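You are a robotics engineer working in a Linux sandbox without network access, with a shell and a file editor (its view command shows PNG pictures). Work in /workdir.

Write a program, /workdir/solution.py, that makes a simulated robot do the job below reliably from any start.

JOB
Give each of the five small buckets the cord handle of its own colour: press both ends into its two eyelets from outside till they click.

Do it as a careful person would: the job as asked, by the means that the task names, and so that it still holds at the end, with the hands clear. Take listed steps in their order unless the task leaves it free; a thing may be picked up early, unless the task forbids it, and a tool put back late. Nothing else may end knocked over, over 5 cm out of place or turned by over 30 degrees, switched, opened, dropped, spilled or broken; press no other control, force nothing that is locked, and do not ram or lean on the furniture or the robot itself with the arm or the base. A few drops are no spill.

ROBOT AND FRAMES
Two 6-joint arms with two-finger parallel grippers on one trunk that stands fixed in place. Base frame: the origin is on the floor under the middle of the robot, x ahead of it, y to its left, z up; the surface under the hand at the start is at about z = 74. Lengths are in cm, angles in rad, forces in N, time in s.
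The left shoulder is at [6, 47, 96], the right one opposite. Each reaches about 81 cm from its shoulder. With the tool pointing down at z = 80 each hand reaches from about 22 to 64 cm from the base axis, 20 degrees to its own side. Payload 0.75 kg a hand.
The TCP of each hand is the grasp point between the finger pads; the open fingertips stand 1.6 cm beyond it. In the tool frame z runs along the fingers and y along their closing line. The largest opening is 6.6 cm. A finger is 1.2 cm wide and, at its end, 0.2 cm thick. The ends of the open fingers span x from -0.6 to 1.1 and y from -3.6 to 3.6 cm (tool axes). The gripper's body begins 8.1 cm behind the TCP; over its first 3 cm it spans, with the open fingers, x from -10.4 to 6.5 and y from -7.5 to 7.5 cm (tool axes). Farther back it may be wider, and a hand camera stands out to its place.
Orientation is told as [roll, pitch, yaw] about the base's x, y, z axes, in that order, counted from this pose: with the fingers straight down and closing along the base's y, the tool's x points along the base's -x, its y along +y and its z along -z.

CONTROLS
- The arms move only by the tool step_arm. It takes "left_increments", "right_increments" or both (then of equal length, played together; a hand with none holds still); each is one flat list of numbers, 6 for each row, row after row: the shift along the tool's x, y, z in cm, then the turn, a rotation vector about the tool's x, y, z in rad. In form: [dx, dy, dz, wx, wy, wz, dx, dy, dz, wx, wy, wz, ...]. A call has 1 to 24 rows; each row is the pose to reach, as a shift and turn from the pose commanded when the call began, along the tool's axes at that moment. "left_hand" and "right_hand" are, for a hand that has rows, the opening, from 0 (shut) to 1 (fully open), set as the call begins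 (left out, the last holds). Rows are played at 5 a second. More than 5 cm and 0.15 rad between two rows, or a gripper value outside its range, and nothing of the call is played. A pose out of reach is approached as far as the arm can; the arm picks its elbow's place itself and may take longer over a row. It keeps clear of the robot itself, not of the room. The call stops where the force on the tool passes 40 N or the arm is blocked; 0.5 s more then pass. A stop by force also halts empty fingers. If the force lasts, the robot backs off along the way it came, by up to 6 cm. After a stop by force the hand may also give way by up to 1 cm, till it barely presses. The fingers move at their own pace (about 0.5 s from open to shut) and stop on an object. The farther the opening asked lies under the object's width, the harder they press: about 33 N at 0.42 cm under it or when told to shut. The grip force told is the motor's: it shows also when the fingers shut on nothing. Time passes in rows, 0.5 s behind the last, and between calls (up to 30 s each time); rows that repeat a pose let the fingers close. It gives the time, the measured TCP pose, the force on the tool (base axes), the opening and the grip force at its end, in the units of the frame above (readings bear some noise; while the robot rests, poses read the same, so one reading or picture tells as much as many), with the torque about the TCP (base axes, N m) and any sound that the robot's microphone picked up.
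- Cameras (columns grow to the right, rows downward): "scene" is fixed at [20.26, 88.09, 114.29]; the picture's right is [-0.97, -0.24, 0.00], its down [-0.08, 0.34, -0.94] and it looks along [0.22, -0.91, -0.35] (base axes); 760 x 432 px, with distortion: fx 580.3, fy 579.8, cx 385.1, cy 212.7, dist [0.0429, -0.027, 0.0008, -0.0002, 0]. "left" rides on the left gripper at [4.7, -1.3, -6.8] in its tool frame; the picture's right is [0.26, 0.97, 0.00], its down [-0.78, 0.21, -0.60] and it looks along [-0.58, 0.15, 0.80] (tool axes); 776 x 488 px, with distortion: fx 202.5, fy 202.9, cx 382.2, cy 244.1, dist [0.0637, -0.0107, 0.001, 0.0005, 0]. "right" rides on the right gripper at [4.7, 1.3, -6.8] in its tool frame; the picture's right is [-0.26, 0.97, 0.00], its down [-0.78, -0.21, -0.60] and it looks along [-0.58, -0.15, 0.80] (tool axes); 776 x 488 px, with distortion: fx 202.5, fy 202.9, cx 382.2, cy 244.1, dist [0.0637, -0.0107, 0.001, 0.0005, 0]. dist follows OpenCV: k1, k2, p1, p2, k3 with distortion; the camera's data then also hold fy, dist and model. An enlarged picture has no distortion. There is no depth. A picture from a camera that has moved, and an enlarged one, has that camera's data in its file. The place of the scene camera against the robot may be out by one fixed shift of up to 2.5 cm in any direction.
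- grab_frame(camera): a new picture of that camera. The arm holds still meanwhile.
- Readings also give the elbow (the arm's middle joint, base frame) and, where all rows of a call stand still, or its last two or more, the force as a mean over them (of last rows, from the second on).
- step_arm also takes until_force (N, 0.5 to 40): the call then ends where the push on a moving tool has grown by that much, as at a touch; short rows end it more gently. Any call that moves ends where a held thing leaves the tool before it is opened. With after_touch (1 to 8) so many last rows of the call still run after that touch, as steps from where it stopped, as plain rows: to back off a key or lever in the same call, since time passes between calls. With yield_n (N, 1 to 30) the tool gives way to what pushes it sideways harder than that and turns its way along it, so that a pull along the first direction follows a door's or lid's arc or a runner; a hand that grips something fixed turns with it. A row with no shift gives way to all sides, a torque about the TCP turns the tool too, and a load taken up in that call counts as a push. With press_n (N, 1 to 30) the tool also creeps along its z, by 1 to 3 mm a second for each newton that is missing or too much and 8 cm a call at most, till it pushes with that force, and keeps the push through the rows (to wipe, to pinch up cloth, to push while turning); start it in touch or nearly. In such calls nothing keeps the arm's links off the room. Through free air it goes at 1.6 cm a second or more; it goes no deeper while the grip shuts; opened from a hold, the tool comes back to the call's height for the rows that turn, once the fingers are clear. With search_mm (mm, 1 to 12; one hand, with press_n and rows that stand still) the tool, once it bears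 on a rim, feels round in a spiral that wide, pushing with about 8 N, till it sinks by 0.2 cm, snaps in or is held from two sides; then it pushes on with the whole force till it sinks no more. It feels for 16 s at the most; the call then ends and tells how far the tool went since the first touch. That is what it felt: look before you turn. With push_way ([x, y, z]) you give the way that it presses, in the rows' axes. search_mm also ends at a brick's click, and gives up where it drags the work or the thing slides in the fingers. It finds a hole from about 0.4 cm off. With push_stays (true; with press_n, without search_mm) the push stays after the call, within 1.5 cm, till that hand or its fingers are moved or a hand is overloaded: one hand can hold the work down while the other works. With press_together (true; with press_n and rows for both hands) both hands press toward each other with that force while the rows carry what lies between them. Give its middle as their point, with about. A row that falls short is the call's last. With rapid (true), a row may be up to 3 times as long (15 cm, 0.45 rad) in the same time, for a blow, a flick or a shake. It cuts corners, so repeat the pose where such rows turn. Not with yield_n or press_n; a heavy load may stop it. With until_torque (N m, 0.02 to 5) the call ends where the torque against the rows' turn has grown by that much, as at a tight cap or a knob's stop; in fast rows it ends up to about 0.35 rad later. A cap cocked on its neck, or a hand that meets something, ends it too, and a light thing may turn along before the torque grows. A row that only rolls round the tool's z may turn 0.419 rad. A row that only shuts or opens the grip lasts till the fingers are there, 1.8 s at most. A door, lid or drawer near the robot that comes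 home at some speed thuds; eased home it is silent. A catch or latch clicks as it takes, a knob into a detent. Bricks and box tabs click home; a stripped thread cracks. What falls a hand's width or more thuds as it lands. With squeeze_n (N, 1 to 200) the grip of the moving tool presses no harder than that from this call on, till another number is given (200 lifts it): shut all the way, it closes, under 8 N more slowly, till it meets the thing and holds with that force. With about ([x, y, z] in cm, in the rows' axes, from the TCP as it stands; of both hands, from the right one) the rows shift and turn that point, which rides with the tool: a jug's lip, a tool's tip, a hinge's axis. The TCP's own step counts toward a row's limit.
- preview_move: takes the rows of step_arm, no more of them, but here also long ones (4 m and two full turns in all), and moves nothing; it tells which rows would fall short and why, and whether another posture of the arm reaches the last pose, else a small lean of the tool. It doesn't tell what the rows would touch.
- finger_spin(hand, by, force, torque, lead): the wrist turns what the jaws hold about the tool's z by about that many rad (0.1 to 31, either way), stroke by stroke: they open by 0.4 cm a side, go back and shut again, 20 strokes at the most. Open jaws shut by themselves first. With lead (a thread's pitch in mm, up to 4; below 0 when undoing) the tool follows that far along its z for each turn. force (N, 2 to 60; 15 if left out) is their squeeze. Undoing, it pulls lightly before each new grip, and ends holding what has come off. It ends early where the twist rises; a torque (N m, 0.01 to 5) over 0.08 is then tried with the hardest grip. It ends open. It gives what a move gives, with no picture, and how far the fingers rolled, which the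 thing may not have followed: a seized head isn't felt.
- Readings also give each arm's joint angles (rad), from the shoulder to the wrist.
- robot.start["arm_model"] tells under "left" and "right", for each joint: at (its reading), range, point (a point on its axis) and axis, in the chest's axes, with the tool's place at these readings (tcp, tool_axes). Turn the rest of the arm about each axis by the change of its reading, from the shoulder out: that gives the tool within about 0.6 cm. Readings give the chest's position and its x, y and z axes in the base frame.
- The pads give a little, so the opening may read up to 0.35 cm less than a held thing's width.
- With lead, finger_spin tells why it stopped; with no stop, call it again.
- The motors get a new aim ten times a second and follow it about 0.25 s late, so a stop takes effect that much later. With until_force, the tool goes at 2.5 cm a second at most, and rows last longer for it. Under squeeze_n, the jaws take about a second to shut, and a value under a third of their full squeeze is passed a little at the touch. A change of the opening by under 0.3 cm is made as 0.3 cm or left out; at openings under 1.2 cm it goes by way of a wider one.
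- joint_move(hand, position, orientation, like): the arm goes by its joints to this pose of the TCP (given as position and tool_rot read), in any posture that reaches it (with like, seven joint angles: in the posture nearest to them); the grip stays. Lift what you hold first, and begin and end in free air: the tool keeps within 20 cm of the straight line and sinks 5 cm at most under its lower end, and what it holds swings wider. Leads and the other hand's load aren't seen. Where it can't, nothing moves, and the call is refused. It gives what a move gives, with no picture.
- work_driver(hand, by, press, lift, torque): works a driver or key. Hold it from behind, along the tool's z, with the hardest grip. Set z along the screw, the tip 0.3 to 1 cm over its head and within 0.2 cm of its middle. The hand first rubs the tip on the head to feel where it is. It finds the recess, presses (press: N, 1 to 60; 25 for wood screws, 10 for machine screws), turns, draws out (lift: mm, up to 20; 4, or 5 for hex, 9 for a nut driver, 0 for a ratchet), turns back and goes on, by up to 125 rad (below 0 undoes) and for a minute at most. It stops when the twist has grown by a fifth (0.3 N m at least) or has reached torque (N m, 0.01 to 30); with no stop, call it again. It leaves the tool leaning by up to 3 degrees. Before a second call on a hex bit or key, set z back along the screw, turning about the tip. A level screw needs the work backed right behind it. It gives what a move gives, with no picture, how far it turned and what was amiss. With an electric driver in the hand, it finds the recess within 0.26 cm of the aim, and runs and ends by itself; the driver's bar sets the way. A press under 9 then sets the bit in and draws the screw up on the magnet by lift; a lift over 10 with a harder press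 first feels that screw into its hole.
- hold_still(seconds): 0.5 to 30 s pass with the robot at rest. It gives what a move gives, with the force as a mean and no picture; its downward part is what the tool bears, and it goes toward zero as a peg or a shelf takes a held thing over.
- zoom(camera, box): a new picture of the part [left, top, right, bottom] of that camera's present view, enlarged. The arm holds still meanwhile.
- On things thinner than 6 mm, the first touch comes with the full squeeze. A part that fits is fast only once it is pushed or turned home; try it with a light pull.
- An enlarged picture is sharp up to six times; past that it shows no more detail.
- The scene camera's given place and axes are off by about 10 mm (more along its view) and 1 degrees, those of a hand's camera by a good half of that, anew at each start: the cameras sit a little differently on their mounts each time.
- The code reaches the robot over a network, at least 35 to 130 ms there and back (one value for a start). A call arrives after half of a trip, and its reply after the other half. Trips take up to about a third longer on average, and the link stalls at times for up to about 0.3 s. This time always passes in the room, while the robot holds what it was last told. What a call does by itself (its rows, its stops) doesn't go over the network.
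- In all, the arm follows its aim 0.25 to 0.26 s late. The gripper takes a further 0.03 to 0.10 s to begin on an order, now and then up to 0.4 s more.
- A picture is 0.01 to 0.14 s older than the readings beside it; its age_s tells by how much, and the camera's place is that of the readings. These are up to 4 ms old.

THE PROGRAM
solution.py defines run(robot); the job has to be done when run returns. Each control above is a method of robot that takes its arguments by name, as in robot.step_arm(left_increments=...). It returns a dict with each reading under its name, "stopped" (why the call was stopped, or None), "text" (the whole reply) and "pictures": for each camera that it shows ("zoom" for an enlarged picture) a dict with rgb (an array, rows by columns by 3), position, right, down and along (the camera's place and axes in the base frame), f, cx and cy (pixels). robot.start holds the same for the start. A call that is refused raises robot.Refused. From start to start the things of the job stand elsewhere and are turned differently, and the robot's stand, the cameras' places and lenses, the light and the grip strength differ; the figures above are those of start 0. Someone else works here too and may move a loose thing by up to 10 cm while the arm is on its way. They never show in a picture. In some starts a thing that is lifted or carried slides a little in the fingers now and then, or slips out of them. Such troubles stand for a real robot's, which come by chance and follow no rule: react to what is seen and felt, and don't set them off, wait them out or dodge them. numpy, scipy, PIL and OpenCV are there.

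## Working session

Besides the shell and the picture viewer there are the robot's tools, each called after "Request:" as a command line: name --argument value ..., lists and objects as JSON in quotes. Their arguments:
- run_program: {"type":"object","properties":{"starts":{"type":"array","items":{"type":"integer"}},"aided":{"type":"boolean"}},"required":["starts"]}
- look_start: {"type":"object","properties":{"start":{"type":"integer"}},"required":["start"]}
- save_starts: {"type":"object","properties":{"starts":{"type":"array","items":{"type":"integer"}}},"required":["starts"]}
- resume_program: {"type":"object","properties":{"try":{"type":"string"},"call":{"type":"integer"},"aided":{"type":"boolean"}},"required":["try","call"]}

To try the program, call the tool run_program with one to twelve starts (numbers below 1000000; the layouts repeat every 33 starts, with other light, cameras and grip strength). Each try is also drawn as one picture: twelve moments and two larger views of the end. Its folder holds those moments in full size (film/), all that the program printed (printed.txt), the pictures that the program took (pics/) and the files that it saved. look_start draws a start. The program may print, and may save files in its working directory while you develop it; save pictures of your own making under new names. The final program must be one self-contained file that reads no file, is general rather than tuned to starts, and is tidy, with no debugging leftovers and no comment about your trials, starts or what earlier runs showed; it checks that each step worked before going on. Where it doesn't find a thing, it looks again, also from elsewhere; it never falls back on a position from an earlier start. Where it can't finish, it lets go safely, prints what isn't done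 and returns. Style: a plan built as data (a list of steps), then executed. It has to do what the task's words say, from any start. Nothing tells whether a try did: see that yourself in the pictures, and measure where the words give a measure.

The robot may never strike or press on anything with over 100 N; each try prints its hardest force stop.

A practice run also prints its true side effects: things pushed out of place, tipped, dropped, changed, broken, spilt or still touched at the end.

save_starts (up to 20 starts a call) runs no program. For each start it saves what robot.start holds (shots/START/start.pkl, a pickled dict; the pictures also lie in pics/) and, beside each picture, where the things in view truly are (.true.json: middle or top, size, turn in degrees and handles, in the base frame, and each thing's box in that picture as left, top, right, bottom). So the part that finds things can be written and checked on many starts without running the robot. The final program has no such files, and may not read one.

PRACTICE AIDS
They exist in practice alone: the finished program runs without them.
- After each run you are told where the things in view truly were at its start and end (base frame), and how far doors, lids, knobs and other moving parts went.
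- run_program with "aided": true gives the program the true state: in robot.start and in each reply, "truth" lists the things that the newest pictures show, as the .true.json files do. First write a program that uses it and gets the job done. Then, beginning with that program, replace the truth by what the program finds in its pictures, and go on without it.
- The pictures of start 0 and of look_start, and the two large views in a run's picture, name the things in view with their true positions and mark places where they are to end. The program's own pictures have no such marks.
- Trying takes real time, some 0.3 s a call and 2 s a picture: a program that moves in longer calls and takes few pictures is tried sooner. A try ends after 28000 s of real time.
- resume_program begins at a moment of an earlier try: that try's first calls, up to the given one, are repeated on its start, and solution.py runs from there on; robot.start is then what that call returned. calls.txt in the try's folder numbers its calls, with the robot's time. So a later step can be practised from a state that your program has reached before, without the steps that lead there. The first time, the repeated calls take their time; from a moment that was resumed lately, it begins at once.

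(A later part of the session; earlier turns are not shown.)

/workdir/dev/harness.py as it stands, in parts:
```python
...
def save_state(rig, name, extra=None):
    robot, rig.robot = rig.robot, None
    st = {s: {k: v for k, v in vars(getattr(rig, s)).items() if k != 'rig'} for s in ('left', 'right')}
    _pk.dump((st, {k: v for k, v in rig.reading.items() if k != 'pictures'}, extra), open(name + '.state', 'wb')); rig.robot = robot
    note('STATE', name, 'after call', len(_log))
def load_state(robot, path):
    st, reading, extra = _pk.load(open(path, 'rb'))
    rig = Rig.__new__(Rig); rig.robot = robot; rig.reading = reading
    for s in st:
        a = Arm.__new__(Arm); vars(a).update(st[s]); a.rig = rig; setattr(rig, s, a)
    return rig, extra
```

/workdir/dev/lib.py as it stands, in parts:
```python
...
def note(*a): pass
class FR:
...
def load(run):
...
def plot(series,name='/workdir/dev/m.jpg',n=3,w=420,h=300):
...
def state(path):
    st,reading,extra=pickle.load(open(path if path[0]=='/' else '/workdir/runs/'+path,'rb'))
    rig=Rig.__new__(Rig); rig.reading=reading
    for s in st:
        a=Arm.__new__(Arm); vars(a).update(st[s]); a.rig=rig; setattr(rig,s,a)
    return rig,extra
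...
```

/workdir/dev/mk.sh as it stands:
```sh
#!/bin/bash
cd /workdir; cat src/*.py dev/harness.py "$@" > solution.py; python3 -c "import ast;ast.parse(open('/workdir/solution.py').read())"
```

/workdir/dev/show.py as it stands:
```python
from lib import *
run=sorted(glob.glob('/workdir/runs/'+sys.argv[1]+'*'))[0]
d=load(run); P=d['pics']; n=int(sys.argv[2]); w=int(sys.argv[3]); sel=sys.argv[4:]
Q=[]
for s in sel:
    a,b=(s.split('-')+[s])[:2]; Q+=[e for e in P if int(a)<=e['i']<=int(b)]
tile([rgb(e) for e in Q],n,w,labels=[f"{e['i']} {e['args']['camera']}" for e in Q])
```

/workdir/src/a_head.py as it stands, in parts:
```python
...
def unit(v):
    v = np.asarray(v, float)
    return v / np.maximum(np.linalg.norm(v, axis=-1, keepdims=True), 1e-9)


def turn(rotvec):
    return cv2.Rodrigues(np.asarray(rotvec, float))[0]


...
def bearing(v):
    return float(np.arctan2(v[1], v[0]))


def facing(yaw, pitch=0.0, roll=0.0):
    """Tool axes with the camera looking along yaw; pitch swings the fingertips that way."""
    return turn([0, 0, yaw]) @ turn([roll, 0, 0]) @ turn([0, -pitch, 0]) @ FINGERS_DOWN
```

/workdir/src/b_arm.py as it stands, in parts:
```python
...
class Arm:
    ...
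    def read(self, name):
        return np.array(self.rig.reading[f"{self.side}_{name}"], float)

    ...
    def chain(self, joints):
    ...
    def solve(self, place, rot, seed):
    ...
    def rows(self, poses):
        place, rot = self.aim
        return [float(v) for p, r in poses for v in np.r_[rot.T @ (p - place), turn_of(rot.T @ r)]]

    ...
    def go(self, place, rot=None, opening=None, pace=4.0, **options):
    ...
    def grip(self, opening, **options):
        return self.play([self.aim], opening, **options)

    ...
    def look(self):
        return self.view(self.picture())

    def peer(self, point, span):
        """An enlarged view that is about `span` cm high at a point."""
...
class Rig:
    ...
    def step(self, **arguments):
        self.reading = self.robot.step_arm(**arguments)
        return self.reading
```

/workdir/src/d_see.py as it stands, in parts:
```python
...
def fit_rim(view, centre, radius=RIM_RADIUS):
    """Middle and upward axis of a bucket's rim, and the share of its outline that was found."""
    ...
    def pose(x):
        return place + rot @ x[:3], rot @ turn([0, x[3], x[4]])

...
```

View /workdir/dev/m.jpg

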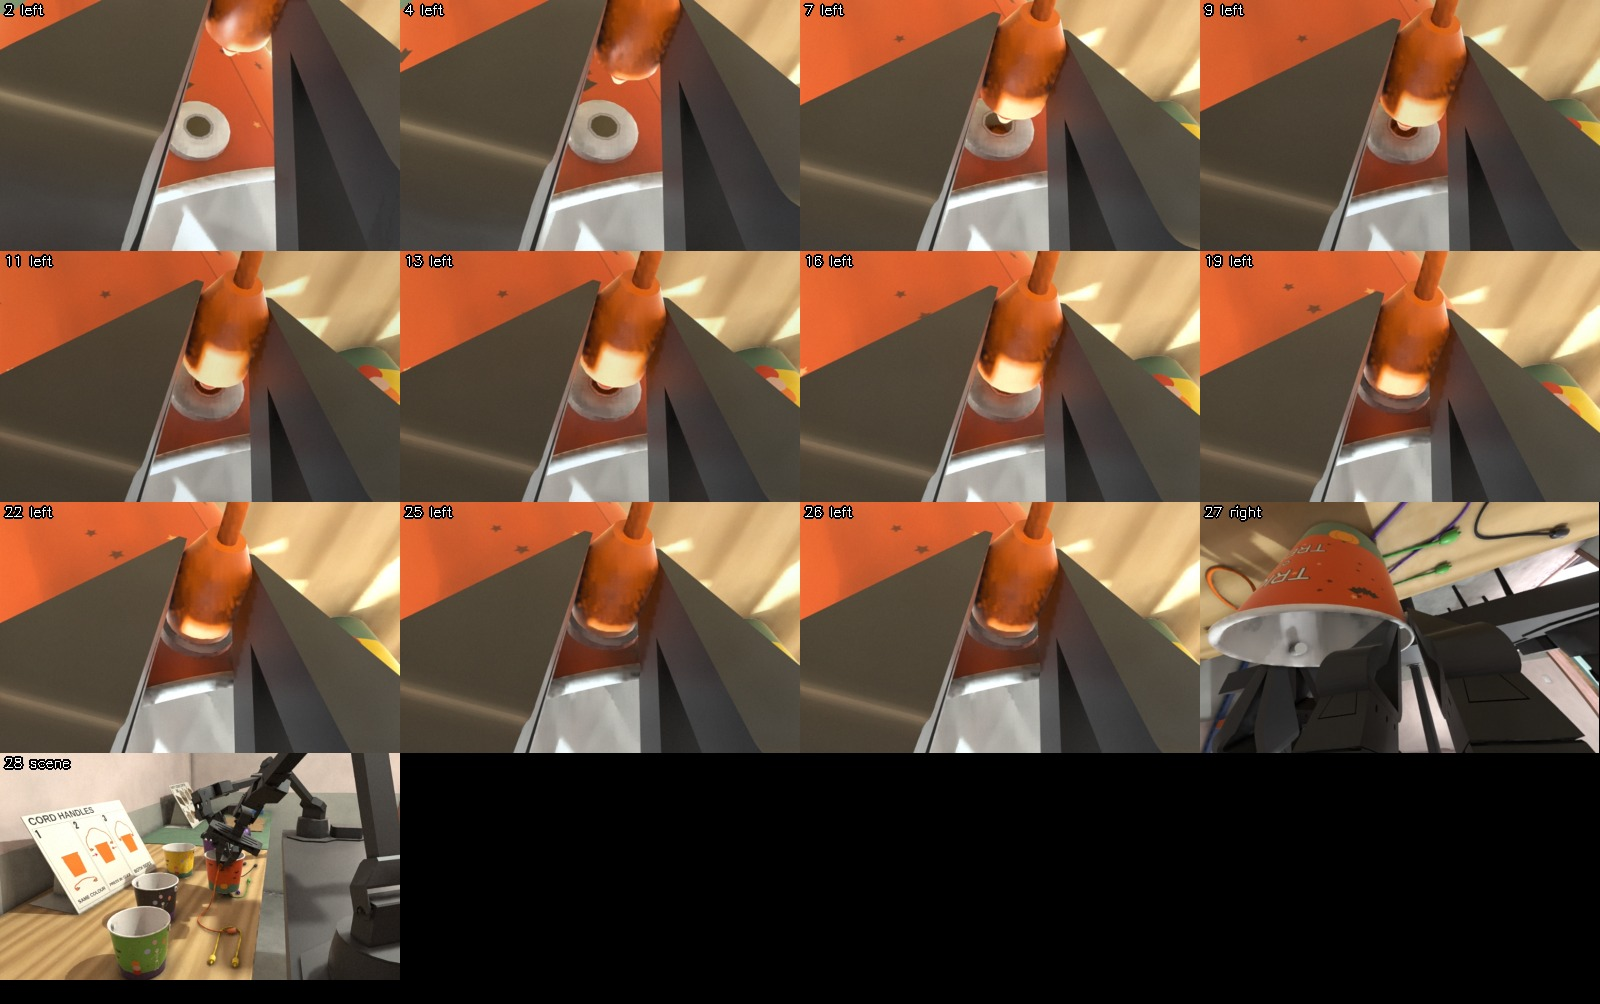

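```bash
cd /workdir; cat > dev/e3.py <<'E'
def _main(robot):
    rig,(e,Q,held)=load_state(robot,'/workdir/runs/015_start0/s6.state'); L,R=rig.left,rig.right
    ax=unit([-.99,0,.14]); tip=held+.8*ax; r0=R.pose[0]
    for k in (-10,-2,-1,-1,-1,3):
        p,r=L.aim; p2,r2=R.aim
        a=[(p+k*(-Q[:,0]*.3-[.2,0,-.07]),r)]; b=[(p2+k*(Q[:,0]*.3-[.25,0,-.1]),r2)]
        rep=rig.step(left_increments=L.rows(a),right_increments=R.rows(b)); L.aim=a[0]; R.aim=b[0]; p,r=L.pose
        note(Q.T@(e-p-r@tip),'F',L.read('contact_force'),R.read('contact_force'),'R moved',R.pose[0]-r0,L.width,R.width,rep['stopped'],rep.get('heard'))
    L.peer(e,4); R.grip(4); p,r=R.pose; R.go(p-5*r[:,2],r); R.go([35,-14,94],facing(1.57,.3)); c=np.array([35.5,0,87.5]); v=R.peer(c,18); note(fit_rim(v,c)); L.peer(e,4)
    p,r=L.pose; L.go(p+[3,8,0],turn([0,.3,0])@r); c+=[3,8,0]; v=R.peer(c,18); note(fit_rim(v,c)); robot.grab_frame(camera='scene')
    robot.hold_still(seconds=20); v=R.peer(c,18); note(fit_rim(v,c))
    L.go(p+[5,8,0],r); c+=[2,0,0]; v=R.peer(c,18); note(fit_rim(v,c))
    L.go(p+[5,8,-3],r); L.grip(3); p,r=L.pose; L.go(p-6*r[:,2]+[0,1,0],r); L.look();  c+=[0,0,-3]; v=R.peer(c,18); note(fit_rim(v,c)); robot.grab_frame(camera='scene')
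    L.go([36,24,98],facing(-1.57)); L.look(); L.peer(c+[0,6,-1.3],8)
    save_state(rig,'s7',(c,))
E
dev/mk.sh dev/e3.py
```

```text
(no output)
```

Request:
resume_program --try "015_start0" --call 99

```text
start 0: the program ran to its end; ended at 150 s after 28 calls; force stops 0; side effects: none; picture: runs/016_start0/film.png
truly, at the start (base frame, cm): cord handle middle [31.6, -5.0, 74.3]; cord end middle [29.0, -13.3, 74.6], turned -2.0 degrees; cord end middle [33.6, -13.5, 74.6], turned 178.0 degrees; cord handle middle [32.6, -22.9, 74.3]; cord end middle [27.8, -30.1, 74.6], turned -16.0 degrees; cord end middle [32.3, -31.6, 74.6], turned 160.0 degrees; cord handle middle [31.4, 12.8, 74.3]; cord end middle [30.3, 21.5, 74.6], turned -6.0 degrees; cord end middle [35.0, 20.8, 74.6], turned 169.0 degrees; cord handle middle [30.3, 25.8, 74.3]; cord end middle [27.6, 34.1, 74.6], turned 4.0 degrees; cord end middle [32.4, 34.3, 74.6], turned 179.0 degrees; cord handle middle [36.1, -9.4, 74.3]; cord end middle [31.4, -2.0, 74.6], turned 18.0 degrees; cord end middle [36.1, -0.6, 74.6], turned -166.0 degrees; small bucket middle [51.1, 17.9, 79.4], turned -99.0 degrees
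truly, at the end (base frame, cm): cord handle middle [31.6, -5.0, 74.3]; cord end middle [29.0, -13.3, 74.6], turned -2.0 degrees; cord end middle [33.6, -13.5, 74.6], turned 178.0 degrees; cord handle middle [32.6, -22.9, 74.3]; cord end middle [27.8, -30.1, 74.6], turned -16.0 degrees; cord end middle [32.3, -31.6, 74.6], turned 160.0 degrees; cord handle middle [38.7, 23.1, 74.4]; cord end middle [29.8, 21.6, 74.6], turned 107.0 degrees; cord end middle [42.0, 32.2, 74.6], turned 164.0 degrees; cord handle middle [30.3, 25.8, 74.3]; cord end middle [27.6, 34.1, 74.6], turned 3.0 degrees; cord end middle [32.5, 34.3, 74.6], turned -179.0 degrees; cord handle middle [36.3, -9.4, 74.3]; cord end middle [31.4, -2.0, 74.6], turned 17.0 degrees; small bucket middle [37.4, -0.5, 80.4], turned 1.0 degrees; small bucket middle [51.1, 17.9, 79.4], turned -99.0 degrees
```

```bash
cd /workdir; cat runs/016_start0/log.txt; cd dev; python3 show.py 016 4 400 1-200
```

```text
[1] [ 0.797 -0.43   1.003] F [ 0.8 -8.6 -2.6] [5.3 9.4 0.8] R moved [-0.021 -0.307 -1.412] 1.12 0.9 None None
[2] [-0.095  0.275  1.132] F [ 2.6 -3.6 -2.1] [ 3.5  2.6 -0.4] R moved [ 0.801 -1.082 -1.674] 1.12 0.9 None pop
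[3] [-0.5    0.503  1.28 ] F [ 2.3 -4.3 -1.7] [ 4.   4.5 -1.2] R moved [ 1.115 -1.475 -1.778] 1.12 0.9 None None
[4] [-0.83   0.698  1.317] F [ 1.6 -3.  -1.8] [ 3.6  3.3 -1.2] R moved [ 1.327 -1.787 -1.844] 1.12 0.9 None None
[5] [-1.009  0.935  1.355] F [ 1.5 -3.2 -1.6] [ 1.7  2.5 -0.9] R moved [ 1.608 -2.026 -1.862] 1.12 0.9 None None
[6] [-0.558  0.401  1.19 ] F [-0.1 -0.1 -2.1] [ 1.8  1.3 -0.8] R moved [ 0.938 -1.58  -1.833] 1.12 0.9 None None
[9] go right [38.3 -6.7 88.9] err [0.03 0.11 0.24] F [-6.1 -4.5 -1. ] w 4.0
[10] go right [ 35. -14.  94.] err [ 0.11 -0.43  0.24] F [ 4.6  3.5 -0.9] w 4.0
[11] (array([34.9  ,  1.375, 86.611]), array([-0.177, -0.037,  0.983]), np.float64(0.14583333333333334))
[13] go left [38.5 16.1 86. ] err [ 0.15 -0.24  0.18] F [ 3.6 -2.4 -2. ] w 1.12
[14] (array([39.146, 10.325, 85.95 ]), array([-0.016, -0.003,  1.   ]), np.float64(0.16666666666666666))
[17] (array([39.516, 11.848, 85.181]), array([ 0.051, -0.04 ,  0.998]), np.float64(0.16666666666666666))
[18] go left [40.5 16.1 86. ] err [-0.06  0.03  0.05] F [ 3.2 -3.4 -0.5] w 1.12
[19] (array([40.158,  7.502, 87.182]), array([-0.075,  0.022,  0.997]), np.float64(0.08333333333333333))
[20] go left [40.5 16.1 83. ] err [-0.02 -0.01 -0.29] F [-0.8  0.3  0.9] w 1.12
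[22] go left [38.  18.5 87.9] err [ 0.13 -0.36  0.15] F [ 2.7 -2.5 -2.5] w 3.02
[24] (array([41.838,  7.844, 83.841]), array([ 0.115, -0.018,  0.993]), np.float64(0.08333333333333333))
[26] go left [36. 24. 98.] err [-0.07 -0.31  0.16] F [ 0.3  0.  -1.5] w 3.02
[28] STATE s7 after call 28
```

View /workdir/dev/m.jpg

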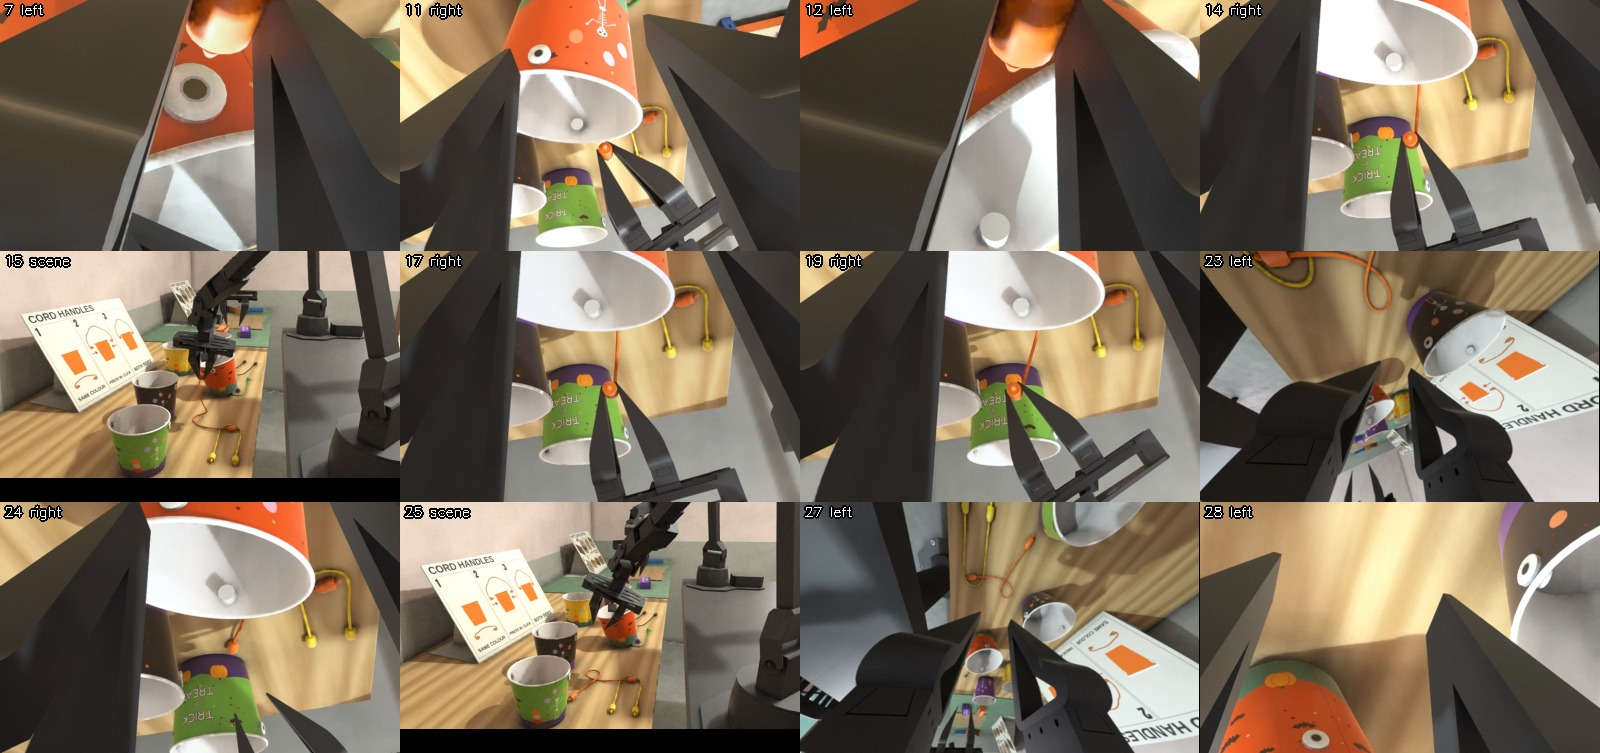

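```bash
cd /workdir; python3 - <<'E'
s=open('dev/e3.py').read()
s=s.replace("for k in (-10,-2,-1,-1,-1,3):","for k in (0,):").replace("a=[(p+k*(-Q[:,0]*.3-[.2,0,-.07]),r)]; b=[(p2+k*(Q[:,0]*.3-[.25,0,-.1]),r2)]","a=[L.told]; b=[R.told]")
s=s.replace("R.go([35,-14,94],facing(1.57,.3))","R.go([35,-12,98],facing(1.57,.6),6.6)").replace("p+[3,8,0]","p+[3,8,1]").replace("c+=[3,8,0]","c+=[3,8,1]")
open('dev/e3.py','w').write(s)
E
dev/mk.sh dev/e3.py
```

```text
(no output)
```

Request:
resume_program --try "015_start0" --call 99

```text
start 0: the program ran to its end; ended at 111 s after 3 calls; force stops 0; side effects: cord orange b is still touched; picture: runs/017_start0/film.png
truly, at the start (base frame, cm): cord handle middle [31.6, -5.0, 74.3]; cord end middle [29.0, -13.3, 74.6], turned -2.0 degrees; cord end middle [33.6, -13.5, 74.6], turned 178.0 degrees; cord handle middle [32.6, -22.9, 74.3]; cord end middle [27.8, -30.1, 74.6], turned -16.0 degrees; cord end middle [32.3, -31.6, 74.6], turned 160.0 degrees; cord handle middle [31.4, 12.8, 74.3]; cord end middle [30.3, 21.5, 74.6], turned -6.0 degrees; cord end middle [35.0, 20.8, 74.6], turned 169.0 degrees; cord handle middle [30.3, 25.8, 74.3]; cord end middle [27.6, 34.1, 74.6], turned 4.0 degrees; cord end middle [32.4, 34.3, 74.6], turned 179.0 degrees; cord handle middle [36.1, -9.4, 74.3]; cord end middle [31.4, -2.0, 74.6], turned 18.0 degrees; cord end middle [36.1, -0.6, 74.6], turned -166.0 degrees; small bucket middle [51.1, 17.9, 79.4], turned -99.0 degrees
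truly, at the end (base frame, cm): cord handle middle [31.6, -5.0, 74.3]; cord end middle [29.0, -13.3, 74.6], turned -2.0 degrees; cord end middle [33.6, -13.5, 74.6], turned 178.0 degrees; cord handle middle [32.6, -22.9, 74.3]; cord end middle [27.8, -30.1, 74.6], turned -16.0 degrees; cord end middle [32.3, -31.6, 74.6], turned 160.0 degrees; cord handle middle [36.7, 16.1, 77.6]; cord end middle [29.8, 21.9, 74.6], turned 113.0 degrees; cord end middle [35.7, 7.1, 86.1], turned -1.0 degrees; cord handle middle [30.3, 25.8, 74.3]; cord end middle [27.6, 34.1, 74.6], turned 3.0 degrees; cord end middle [32.5, 34.3, 74.6], turned -179.0 degrees; cord handle middle [36.1, -9.4, 74.3]; cord end middle [31.4, -2.0, 74.6], turned 18.0 degrees; cord end middle [36.1, -0.6, 74.6], turned -166.0 degrees; small bucket middle [35.8, 0.5, 82.3], turned 0.0 degrees
Traceback (most recent call last):
  File "solution.py", line 693, in run
    _main(_Spy(robot))
    ~~~~~^^^^^^^^^^^^^
  File "solution.py", line 717, in _main
    L.peer(e,4); R.grip(4); p,r=R.pose; R.go(p-5*r[:,2],r); R.go([35,-12,98],facing(1.57,.6),6.6); c=np.array([35.5,0,87.5]); v=R.peer(c,18); note(fit_rim(v,c)); L.peer(e,4)
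                                        ~~~~^^^^^^^^^^^^^^
  File "solution.py", line 178, in go
    raise Trouble(f"the {self.side} hand cannot reach {place.round(1)}")
<run_path>.Trouble: the right hand cannot reach [37.4 -5.1 90.7]
```

```bash
cd /workdir; cat runs/017_start0/log.txt; cd dev; python3 show.py 017 4 400 1-200
```

```text
[1] [0.512 0.038 0.171] F [-1.2  0.7 -0.5] [1.7 2.  0.4] R moved [ 0.032  0.044 -0.007] 1.12 0.86 None None
[3] Traceback (most recent call last):
  File "solution.py", line 693, in run
    _main(_Spy(robot))
    ~~~~~^^^^^^^^^^^^^
  File "solution.py", line 717, in _main
    L.peer(e,4); R.grip(4); p,r=R.pose; R.go(p-5*r[:,2],r); R.go([35,-12,98],facing(1.57,.6),6.6); c=np.array([35.5,0,87.5]); v=R.peer(c,18); note(fit_rim(v,c)); L.peer(e,4)
                                        ~~~~^^^^^^^^^^^^^^
  File "solution.py", line 178, in go
    raise Trouble(f"the {self.side} hand cannot reach {place.round(1)}")
<run_path>.Trouble: the right hand cannot reach [37.4 -5.1 90.7]
```

View /workdir/dev/m.jpg

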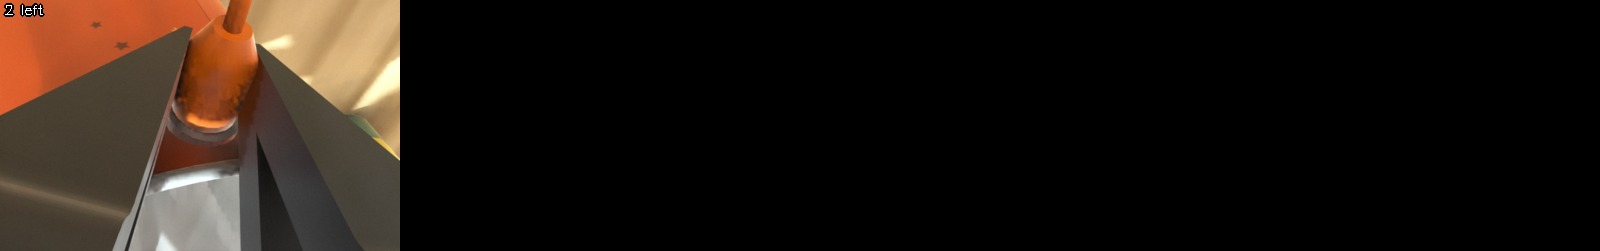

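```bash
cd /workdir; sed -i 's/R.go(p-5\*r\[:,2\],r); R.go(\[35,-12/R.go(p+[0,0,5],r); R.go([35,-12/' dev/e3.py; dev/mk.sh dev/e3.py
```

```text
(no output)
```

Request:
resume_program --try "015_start0" --call 99

```text
start 0: the program ran to its end; ended at 147 s after 23 calls; force stops 0; side effects: none; picture: runs/018_start0/film.png
truly, at the start (base frame, cm): cord handle middle [31.6, -5.0, 74.3]; cord end middle [29.0, -13.3, 74.6], turned -2.0 degrees; cord end middle [33.6, -13.5, 74.6], turned 178.0 degrees; cord handle middle [32.6, -22.9, 74.3]; cord end middle [27.8, -30.1, 74.6], turned -16.0 degrees; cord end middle [32.3, -31.6, 74.6], turned 160.0 degrees; cord handle middle [31.4, 12.8, 74.3]; cord end middle [30.3, 21.5, 74.6], turned -6.0 degrees; cord end middle [35.0, 20.8, 74.6], turned 169.0 degrees; cord handle middle [30.3, 25.8, 74.3]; cord end middle [27.6, 34.1, 74.6], turned 4.0 degrees; cord end middle [32.4, 34.3, 74.6], turned 179.0 degrees; cord handle middle [36.1, -9.4, 74.3]; cord end middle [31.4, -2.0, 74.6], turned 18.0 degrees; cord end middle [36.1, -0.6, 74.6], turned -166.0 degrees; small bucket middle [51.1, 17.9, 79.4], turned -99.0 degrees
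truly, at the end (base frame, cm): cord handle middle [31.6, -5.0, 74.3]; cord end middle [29.0, -13.3, 74.6], turned -2.0 degrees; cord end middle [33.6, -13.5, 74.6], turned 178.0 degrees; cord handle middle [32.6, -22.9, 74.3]; cord end middle [27.8, -30.1, 74.6], turned -16.0 degrees; cord end middle [32.3, -31.6, 74.6], turned 160.0 degrees; cord handle middle [38.5, 20.4, 76.5]; cord end middle [29.8, 21.9, 74.6], turned 113.0 degrees; cord end middle [40.8, 15.0, 83.2], turned -1.0 degrees; cord handle middle [30.3, 25.8, 74.3]; cord end middle [27.6, 34.1, 74.6], turned 3.0 degrees; cord end middle [32.5, 34.3, 74.6], turned -179.0 degrees; cord handle middle [36.1, -9.4, 74.3]; cord end middle [31.4, -2.0, 74.6], turned 18.0 degrees; cord end middle [36.1, -0.6, 74.6], turned -166.0 degrees; small bucket middle [51.1, 17.9, 79.4], turned -99.0 degrees
```

```bash
cd /workdir; cat runs/018_start0/log.txt; cd dev; python3 show.py 018 4 400 1-200
```

```text
[1] [0.512 0.038 0.171] F [-1.2  0.7 -0.5] [1.7 2.  0.4] R moved [ 0.032  0.044 -0.007] 1.12 0.86 None None
[4] go right [35.1 -5.2 91.2] err [ 0.07  0.01 -0.06] F [ 1.5  0.8 -1.6] w 4.0
[5] go right [ 35. -12.  98.] err [-0.19 -0.2   0.48] F [ 3.5  3.  -0.1] w 6.59
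[6] (array([35.722,  0.573, 87.672]), array([-0.017, -0.005,  1.   ]), np.float64(0.9791666666666666))
[8] go left [38.1 15.2 87.9] err [ 0.16 -0.2   0.22] F [ 3.1 -2.4 -1.1] w 1.12
[9] (array([36.62 ,  3.159, 91.165]), array([0.199, 0.02 , 0.98 ]), np.float64(0.3958333333333333))
[12] (array([38.772,  8.606, 88.629]), array([0.279, 0.003, 0.96 ]), np.float64(0.9791666666666666))
[13] go left [40.1 15.2 86.9] err [-0.02 -0.02 -0.04] F [ 3.1 -2.5 -2.1] w 1.12
[14] (array([40.872,  8.453, 87.516]), array([-0.012, -0.012,  1.   ]), np.float64(0.8541666666666666))
[15] go left [40.1 15.2 83.9] err [-0.03 -0.11  0.07] F [-0.6  2.   5.8] w 1.12
[17] go left [37.6 17.1 89.3] err [ 0.35 -0.01  0.08] F [ 3.4 -2.5 -1.3] w 3.02
[19] (array([40.834,  8.393, 84.729]), array([ 0.003, -0.002,  1.   ]), np.float64(0.9583333333333334))
[21] go left [36. 24. 98.] err [ 0.01 -0.06  0.08] F [ 0.2 -0.7 -1.8] w 3.02
[23] STATE s7 after call 23
```

View /workdir/dev/m.jpg

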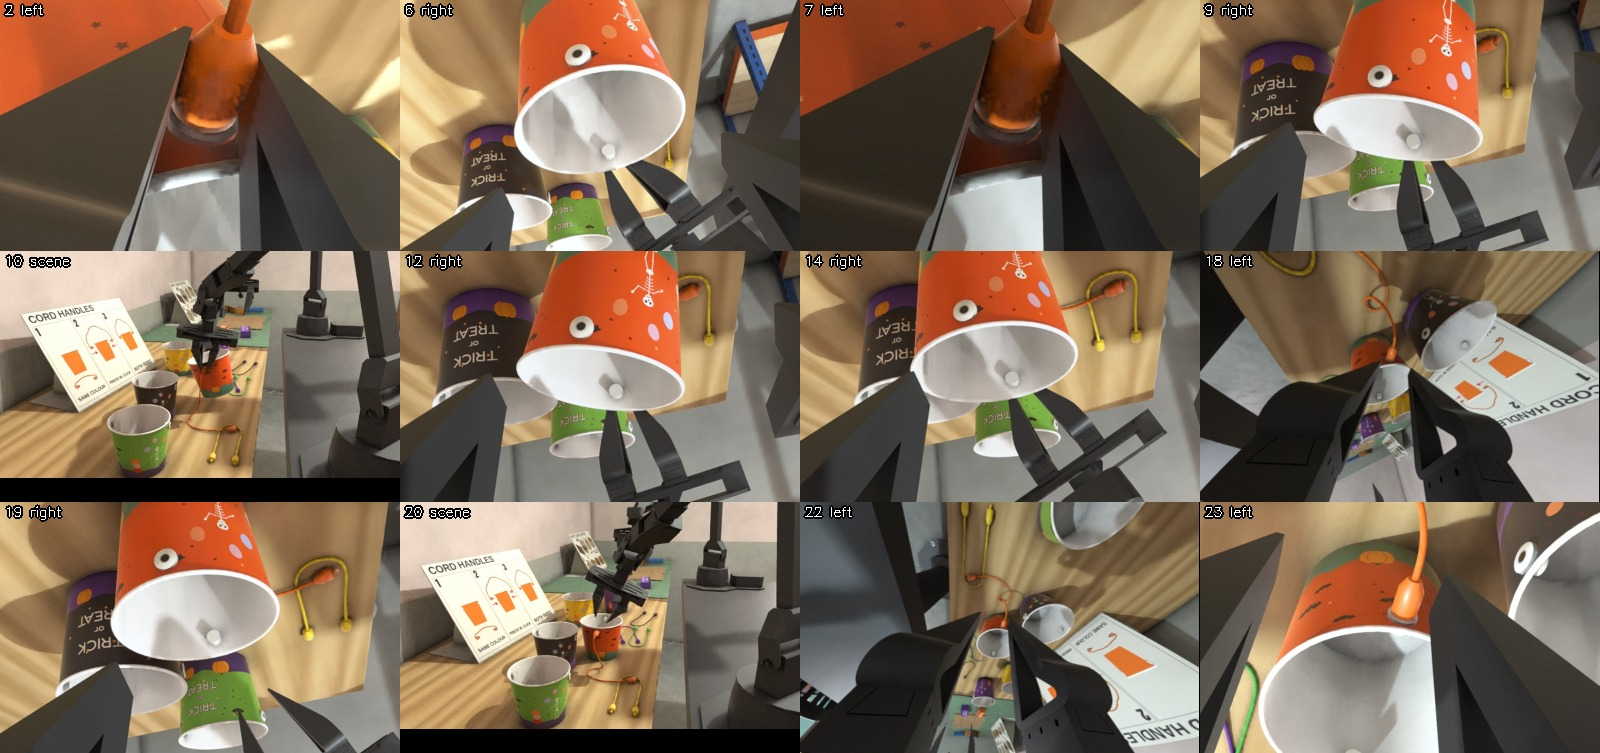

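```bash
cd /workdir/dev; python3 - <<'E'
from lib import *
for n in (0,5):
  s=pickle.load(open(f'/workdir/shots/{n}/start.pkl','rb')); rig=Rig(FR(s))
  for a in (rig.left,rig.right):
    p,r,pts,ax=a.chain(np.zeros(6)); Z=turn([0,0,-bearing(p-a.shoulder)]); print(n,a.side,a.shoulder,bearing(p-a.shoulder))
    if n==0: print(np.c_[(pts-a.shoulder)@Z.T,ax@Z.T,a.limits]); print(Z@(p-a.shoulder)); print(Z@r)
E
```

```text
0 left [ 6.02 47.   95.99] 0.00017421811380723424
[[ 0.     0.    -4.8    0.     0.    -1.    -3.054  3.054]
 [ 0.     0.     0.     0.     1.     0.    -1.815  1.222]
 [ 5.951 -0.001 30.002  0.     1.    -0.     0.035  3.107]
 [ 5.95  -0.001 50.012  0.    -0.    -1.    -3.054  3.054]
 [ 5.955 -0.    60.002  0.     1.    -0.    -1.833  2.199]
 [ 5.952 -0.003 70.473  0.    -0.    -1.    -3.054  3.054]]
[ 5.94   0.    79.974]
[[ 1.     0.001 -0.001]
 [-0.001  1.     0.   ]
 [ 0.001 -0.     1.   ]]
0 right [  6.02 -47.    95.99] -8.85238166526306e-05
[[ 0.     0.    -4.81   0.     0.     1.    -3.054  3.054]
 [ 0.     0.     0.    -0.     1.     0.    -1.815  1.222]
 [ 5.951  0.004 29.995 -0.     1.     0.     0.035  3.107]
 [ 5.944  0.    49.999 -0.     0.     1.    -3.054  3.054]
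 [ 5.94   0.003 59.998 -0.     1.     0.    -1.833  2.199]
 [ 5.939  0.005 70.479 -0.    -0.     1.    -3.054  3.054]]
[ 5.928 -0.    79.98 ]
[[ 1.    -0.001 -0.001]
 [ 0.001  1.    -0.   ]
 [ 0.001  0.     1.   ]]
5 left [ 6.01 47.   95.99] 6.0375698060464234e-05
5 right [  6.01 -47.    95.99] 0.000993294284752372
```

```bash
cd /workdir/dev; cat > t10.py <<'E'
from lib import *
S=[[[],[]] for _ in range(6)]; sets=[[] for _ in range(6)]
for run,st in (('015','s5'),('013','s5'),('011','s4')):
    d=load(run+'_start0'); rig,_=state(f'{run}_start0/{st}.state'); t0=rig.reading['time_s']
    D={a.side:[] for a in (rig.left,rig.right)}
    for e in d['log']:
        if e['call']!='step_arm' or e['time_s']<=t0: continue
        rig.reading=e
        for a in (rig.left,rig.right):
            inc=e['args'].get(a.side+'_increments')
            if inc: p,r=a.aim; a.aim=(p+r@inc[-6:-3],r@turn(inc[-3:]))
            q=a.joints; qc=a.solve(*a.aim,q); p,r,pts,ax=a.chain(q)
            tau=np.cross(ax,p-pts)@a.read('contact_force')/100+ax@a.read('torque')
            D[a.side].append(np.r_[(qc-q)*1000,-tau])
    for s in D:
        A=np.array(D[s])
        for j in range(6): sets[j].append((A[:,6+j],A[:,j]))
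        print(run,s,[round(np.polyfit(A[:,6+j],A[:,j],1)[0],1) for j in range(6)],[round(np.polyfit(A[:,6+j],A[:,j],1)[1],1) for j in range(6)])
plot([(f'j{j}',sets[j]) for j in range(6)])
E
python3 t10.py
```

```text
015 left [np.float64(6.8), np.float64(-3.1), np.float64(5.0), np.float64(16.5), np.float64(1.5), np.float64(-13.3)] [np.float64(-1.9), np.float64(-0.2), np.float64(12.0), np.float64(6.2), np.float64(-15.3), np.float64(0.5)]
015 right [np.float64(6.7), np.float64(3.0), np.float64(1.3), np.float64(12.8), np.float64(6.7), np.float64(-16.7)] [np.float64(5.4), np.float64(9.2), np.float64(1.0), np.float64(-1.6), np.float64(9.2), np.float64(6.7)]
013 left [np.float64(6.4), np.float64(0.8), np.float64(2.9), np.float64(1.6), np.float64(5.7), np.float64(-53.3)] [np.float64(-0.5), np.float64(6.5), np.float64(-2.5), np.float64(15.4), np.float64(2.6), np.float64(-5.3)]
013 right [np.float64(6.5), np.float64(3.7), np.float64(0.9), np.float64(12.8), np.float64(6.1), np.float64(66.3)] [np.float64(7.3), np.float64(8.9), np.float64(0.5), np.float64(-0.7), np.float64(5.7), np.float64(1.5)]
011 left [np.float64(7.0), np.float64(0.4), np.float64(3.5), np.float64(13.5), np.float64(4.9), np.float64(29.5)] [np.float64(2.6), np.float64(10.3), np.float64(-1.0), np.float64(0.2), np.float64(7.3), np.float64(2.1)]
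011 right [np.float64(4.9), np.float64(0.8), np.float64(1.4), np.float64(12.2), np.float64(7.1), np.float64(-12.1)] [np.float64(-0.4), np.float64(5.5), np.float64(6.7), np.float64(0.3), np.float64(4.3), np.float64(-2.0)]
```

View /workdir/dev/m.jpg

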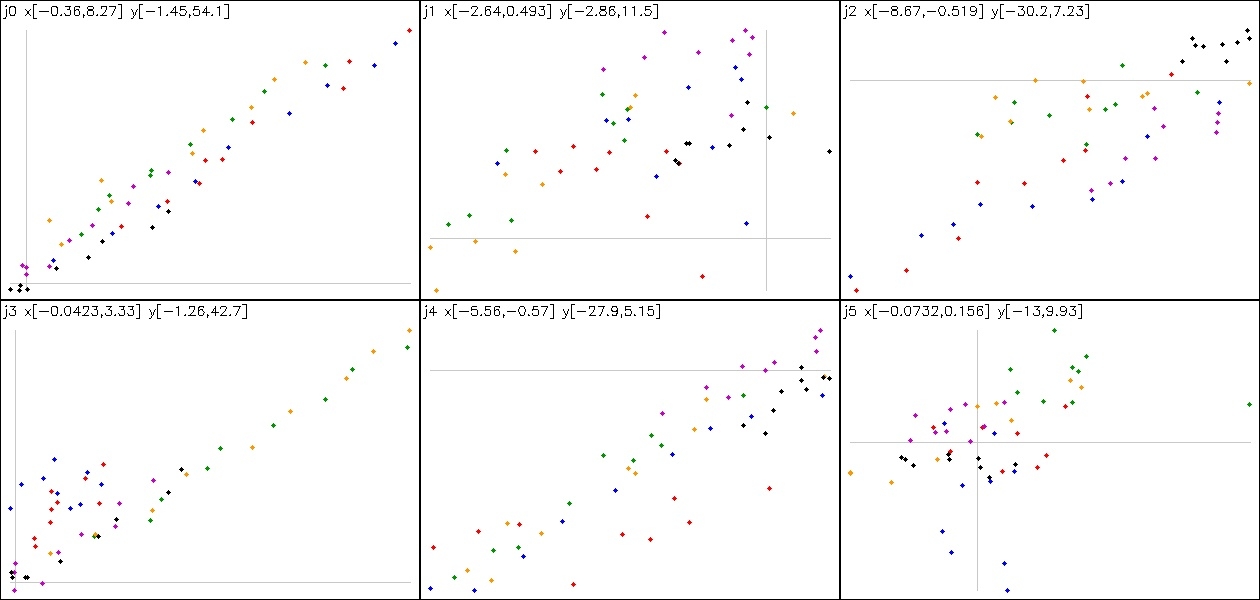

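```bash
cd /workdir/dev; cat > t10.py <<'E'
from lib import *
s=pickle.load(open(f'/workdir/shots/0/start.pkl','rb')); rig=Rig(FR(s))
log=load('009_start0')['log'][:32]+load('010_start0')['log'][:39]+load('015_start0')['log']+load('018_start0')['log']
D={'left':[],'right':[]}
for k,e in enumerate(log):
    if e['call']!='step_arm': continue
    rig.reading=e
    for a in (rig.left,rig.right):
        inc=e['args'].get(a.side+'_increments')
        if inc:
            p,r=a.aim; a.aim=(p+r@inc[-6:-3],r@turn(inc[-3:]))
            q=a.joints; qc=a.solve(*a.aim,q)
            if qc is not None and np.linalg.norm(a.read('contact_force'))<7: D[a.side].append(np.r_[e['time_s'],(qc-q)*1000])
A=np.array(D['left']);B=np.array(D['right'])
plot([(f'j{j}',[(A[:,0],A[:,j+1]),(B[:,0],B[:,j+1])]) for j in range(6)])
for j in (3,4,5): x=A[:,j+1]; print(j,x.std(),np.diff(x).std(),np.corrcoef(x[1:],x[:-1])[0,1])
E
python3 t10.py
```

```text
3 5.927809438460693 6.4992069467037705 0.3982169690342829
4 7.5173389401872805 10.892836113599433 -0.04719313101248358
5 5.131723695878133 6.419815450992522 0.2323967855653075
```

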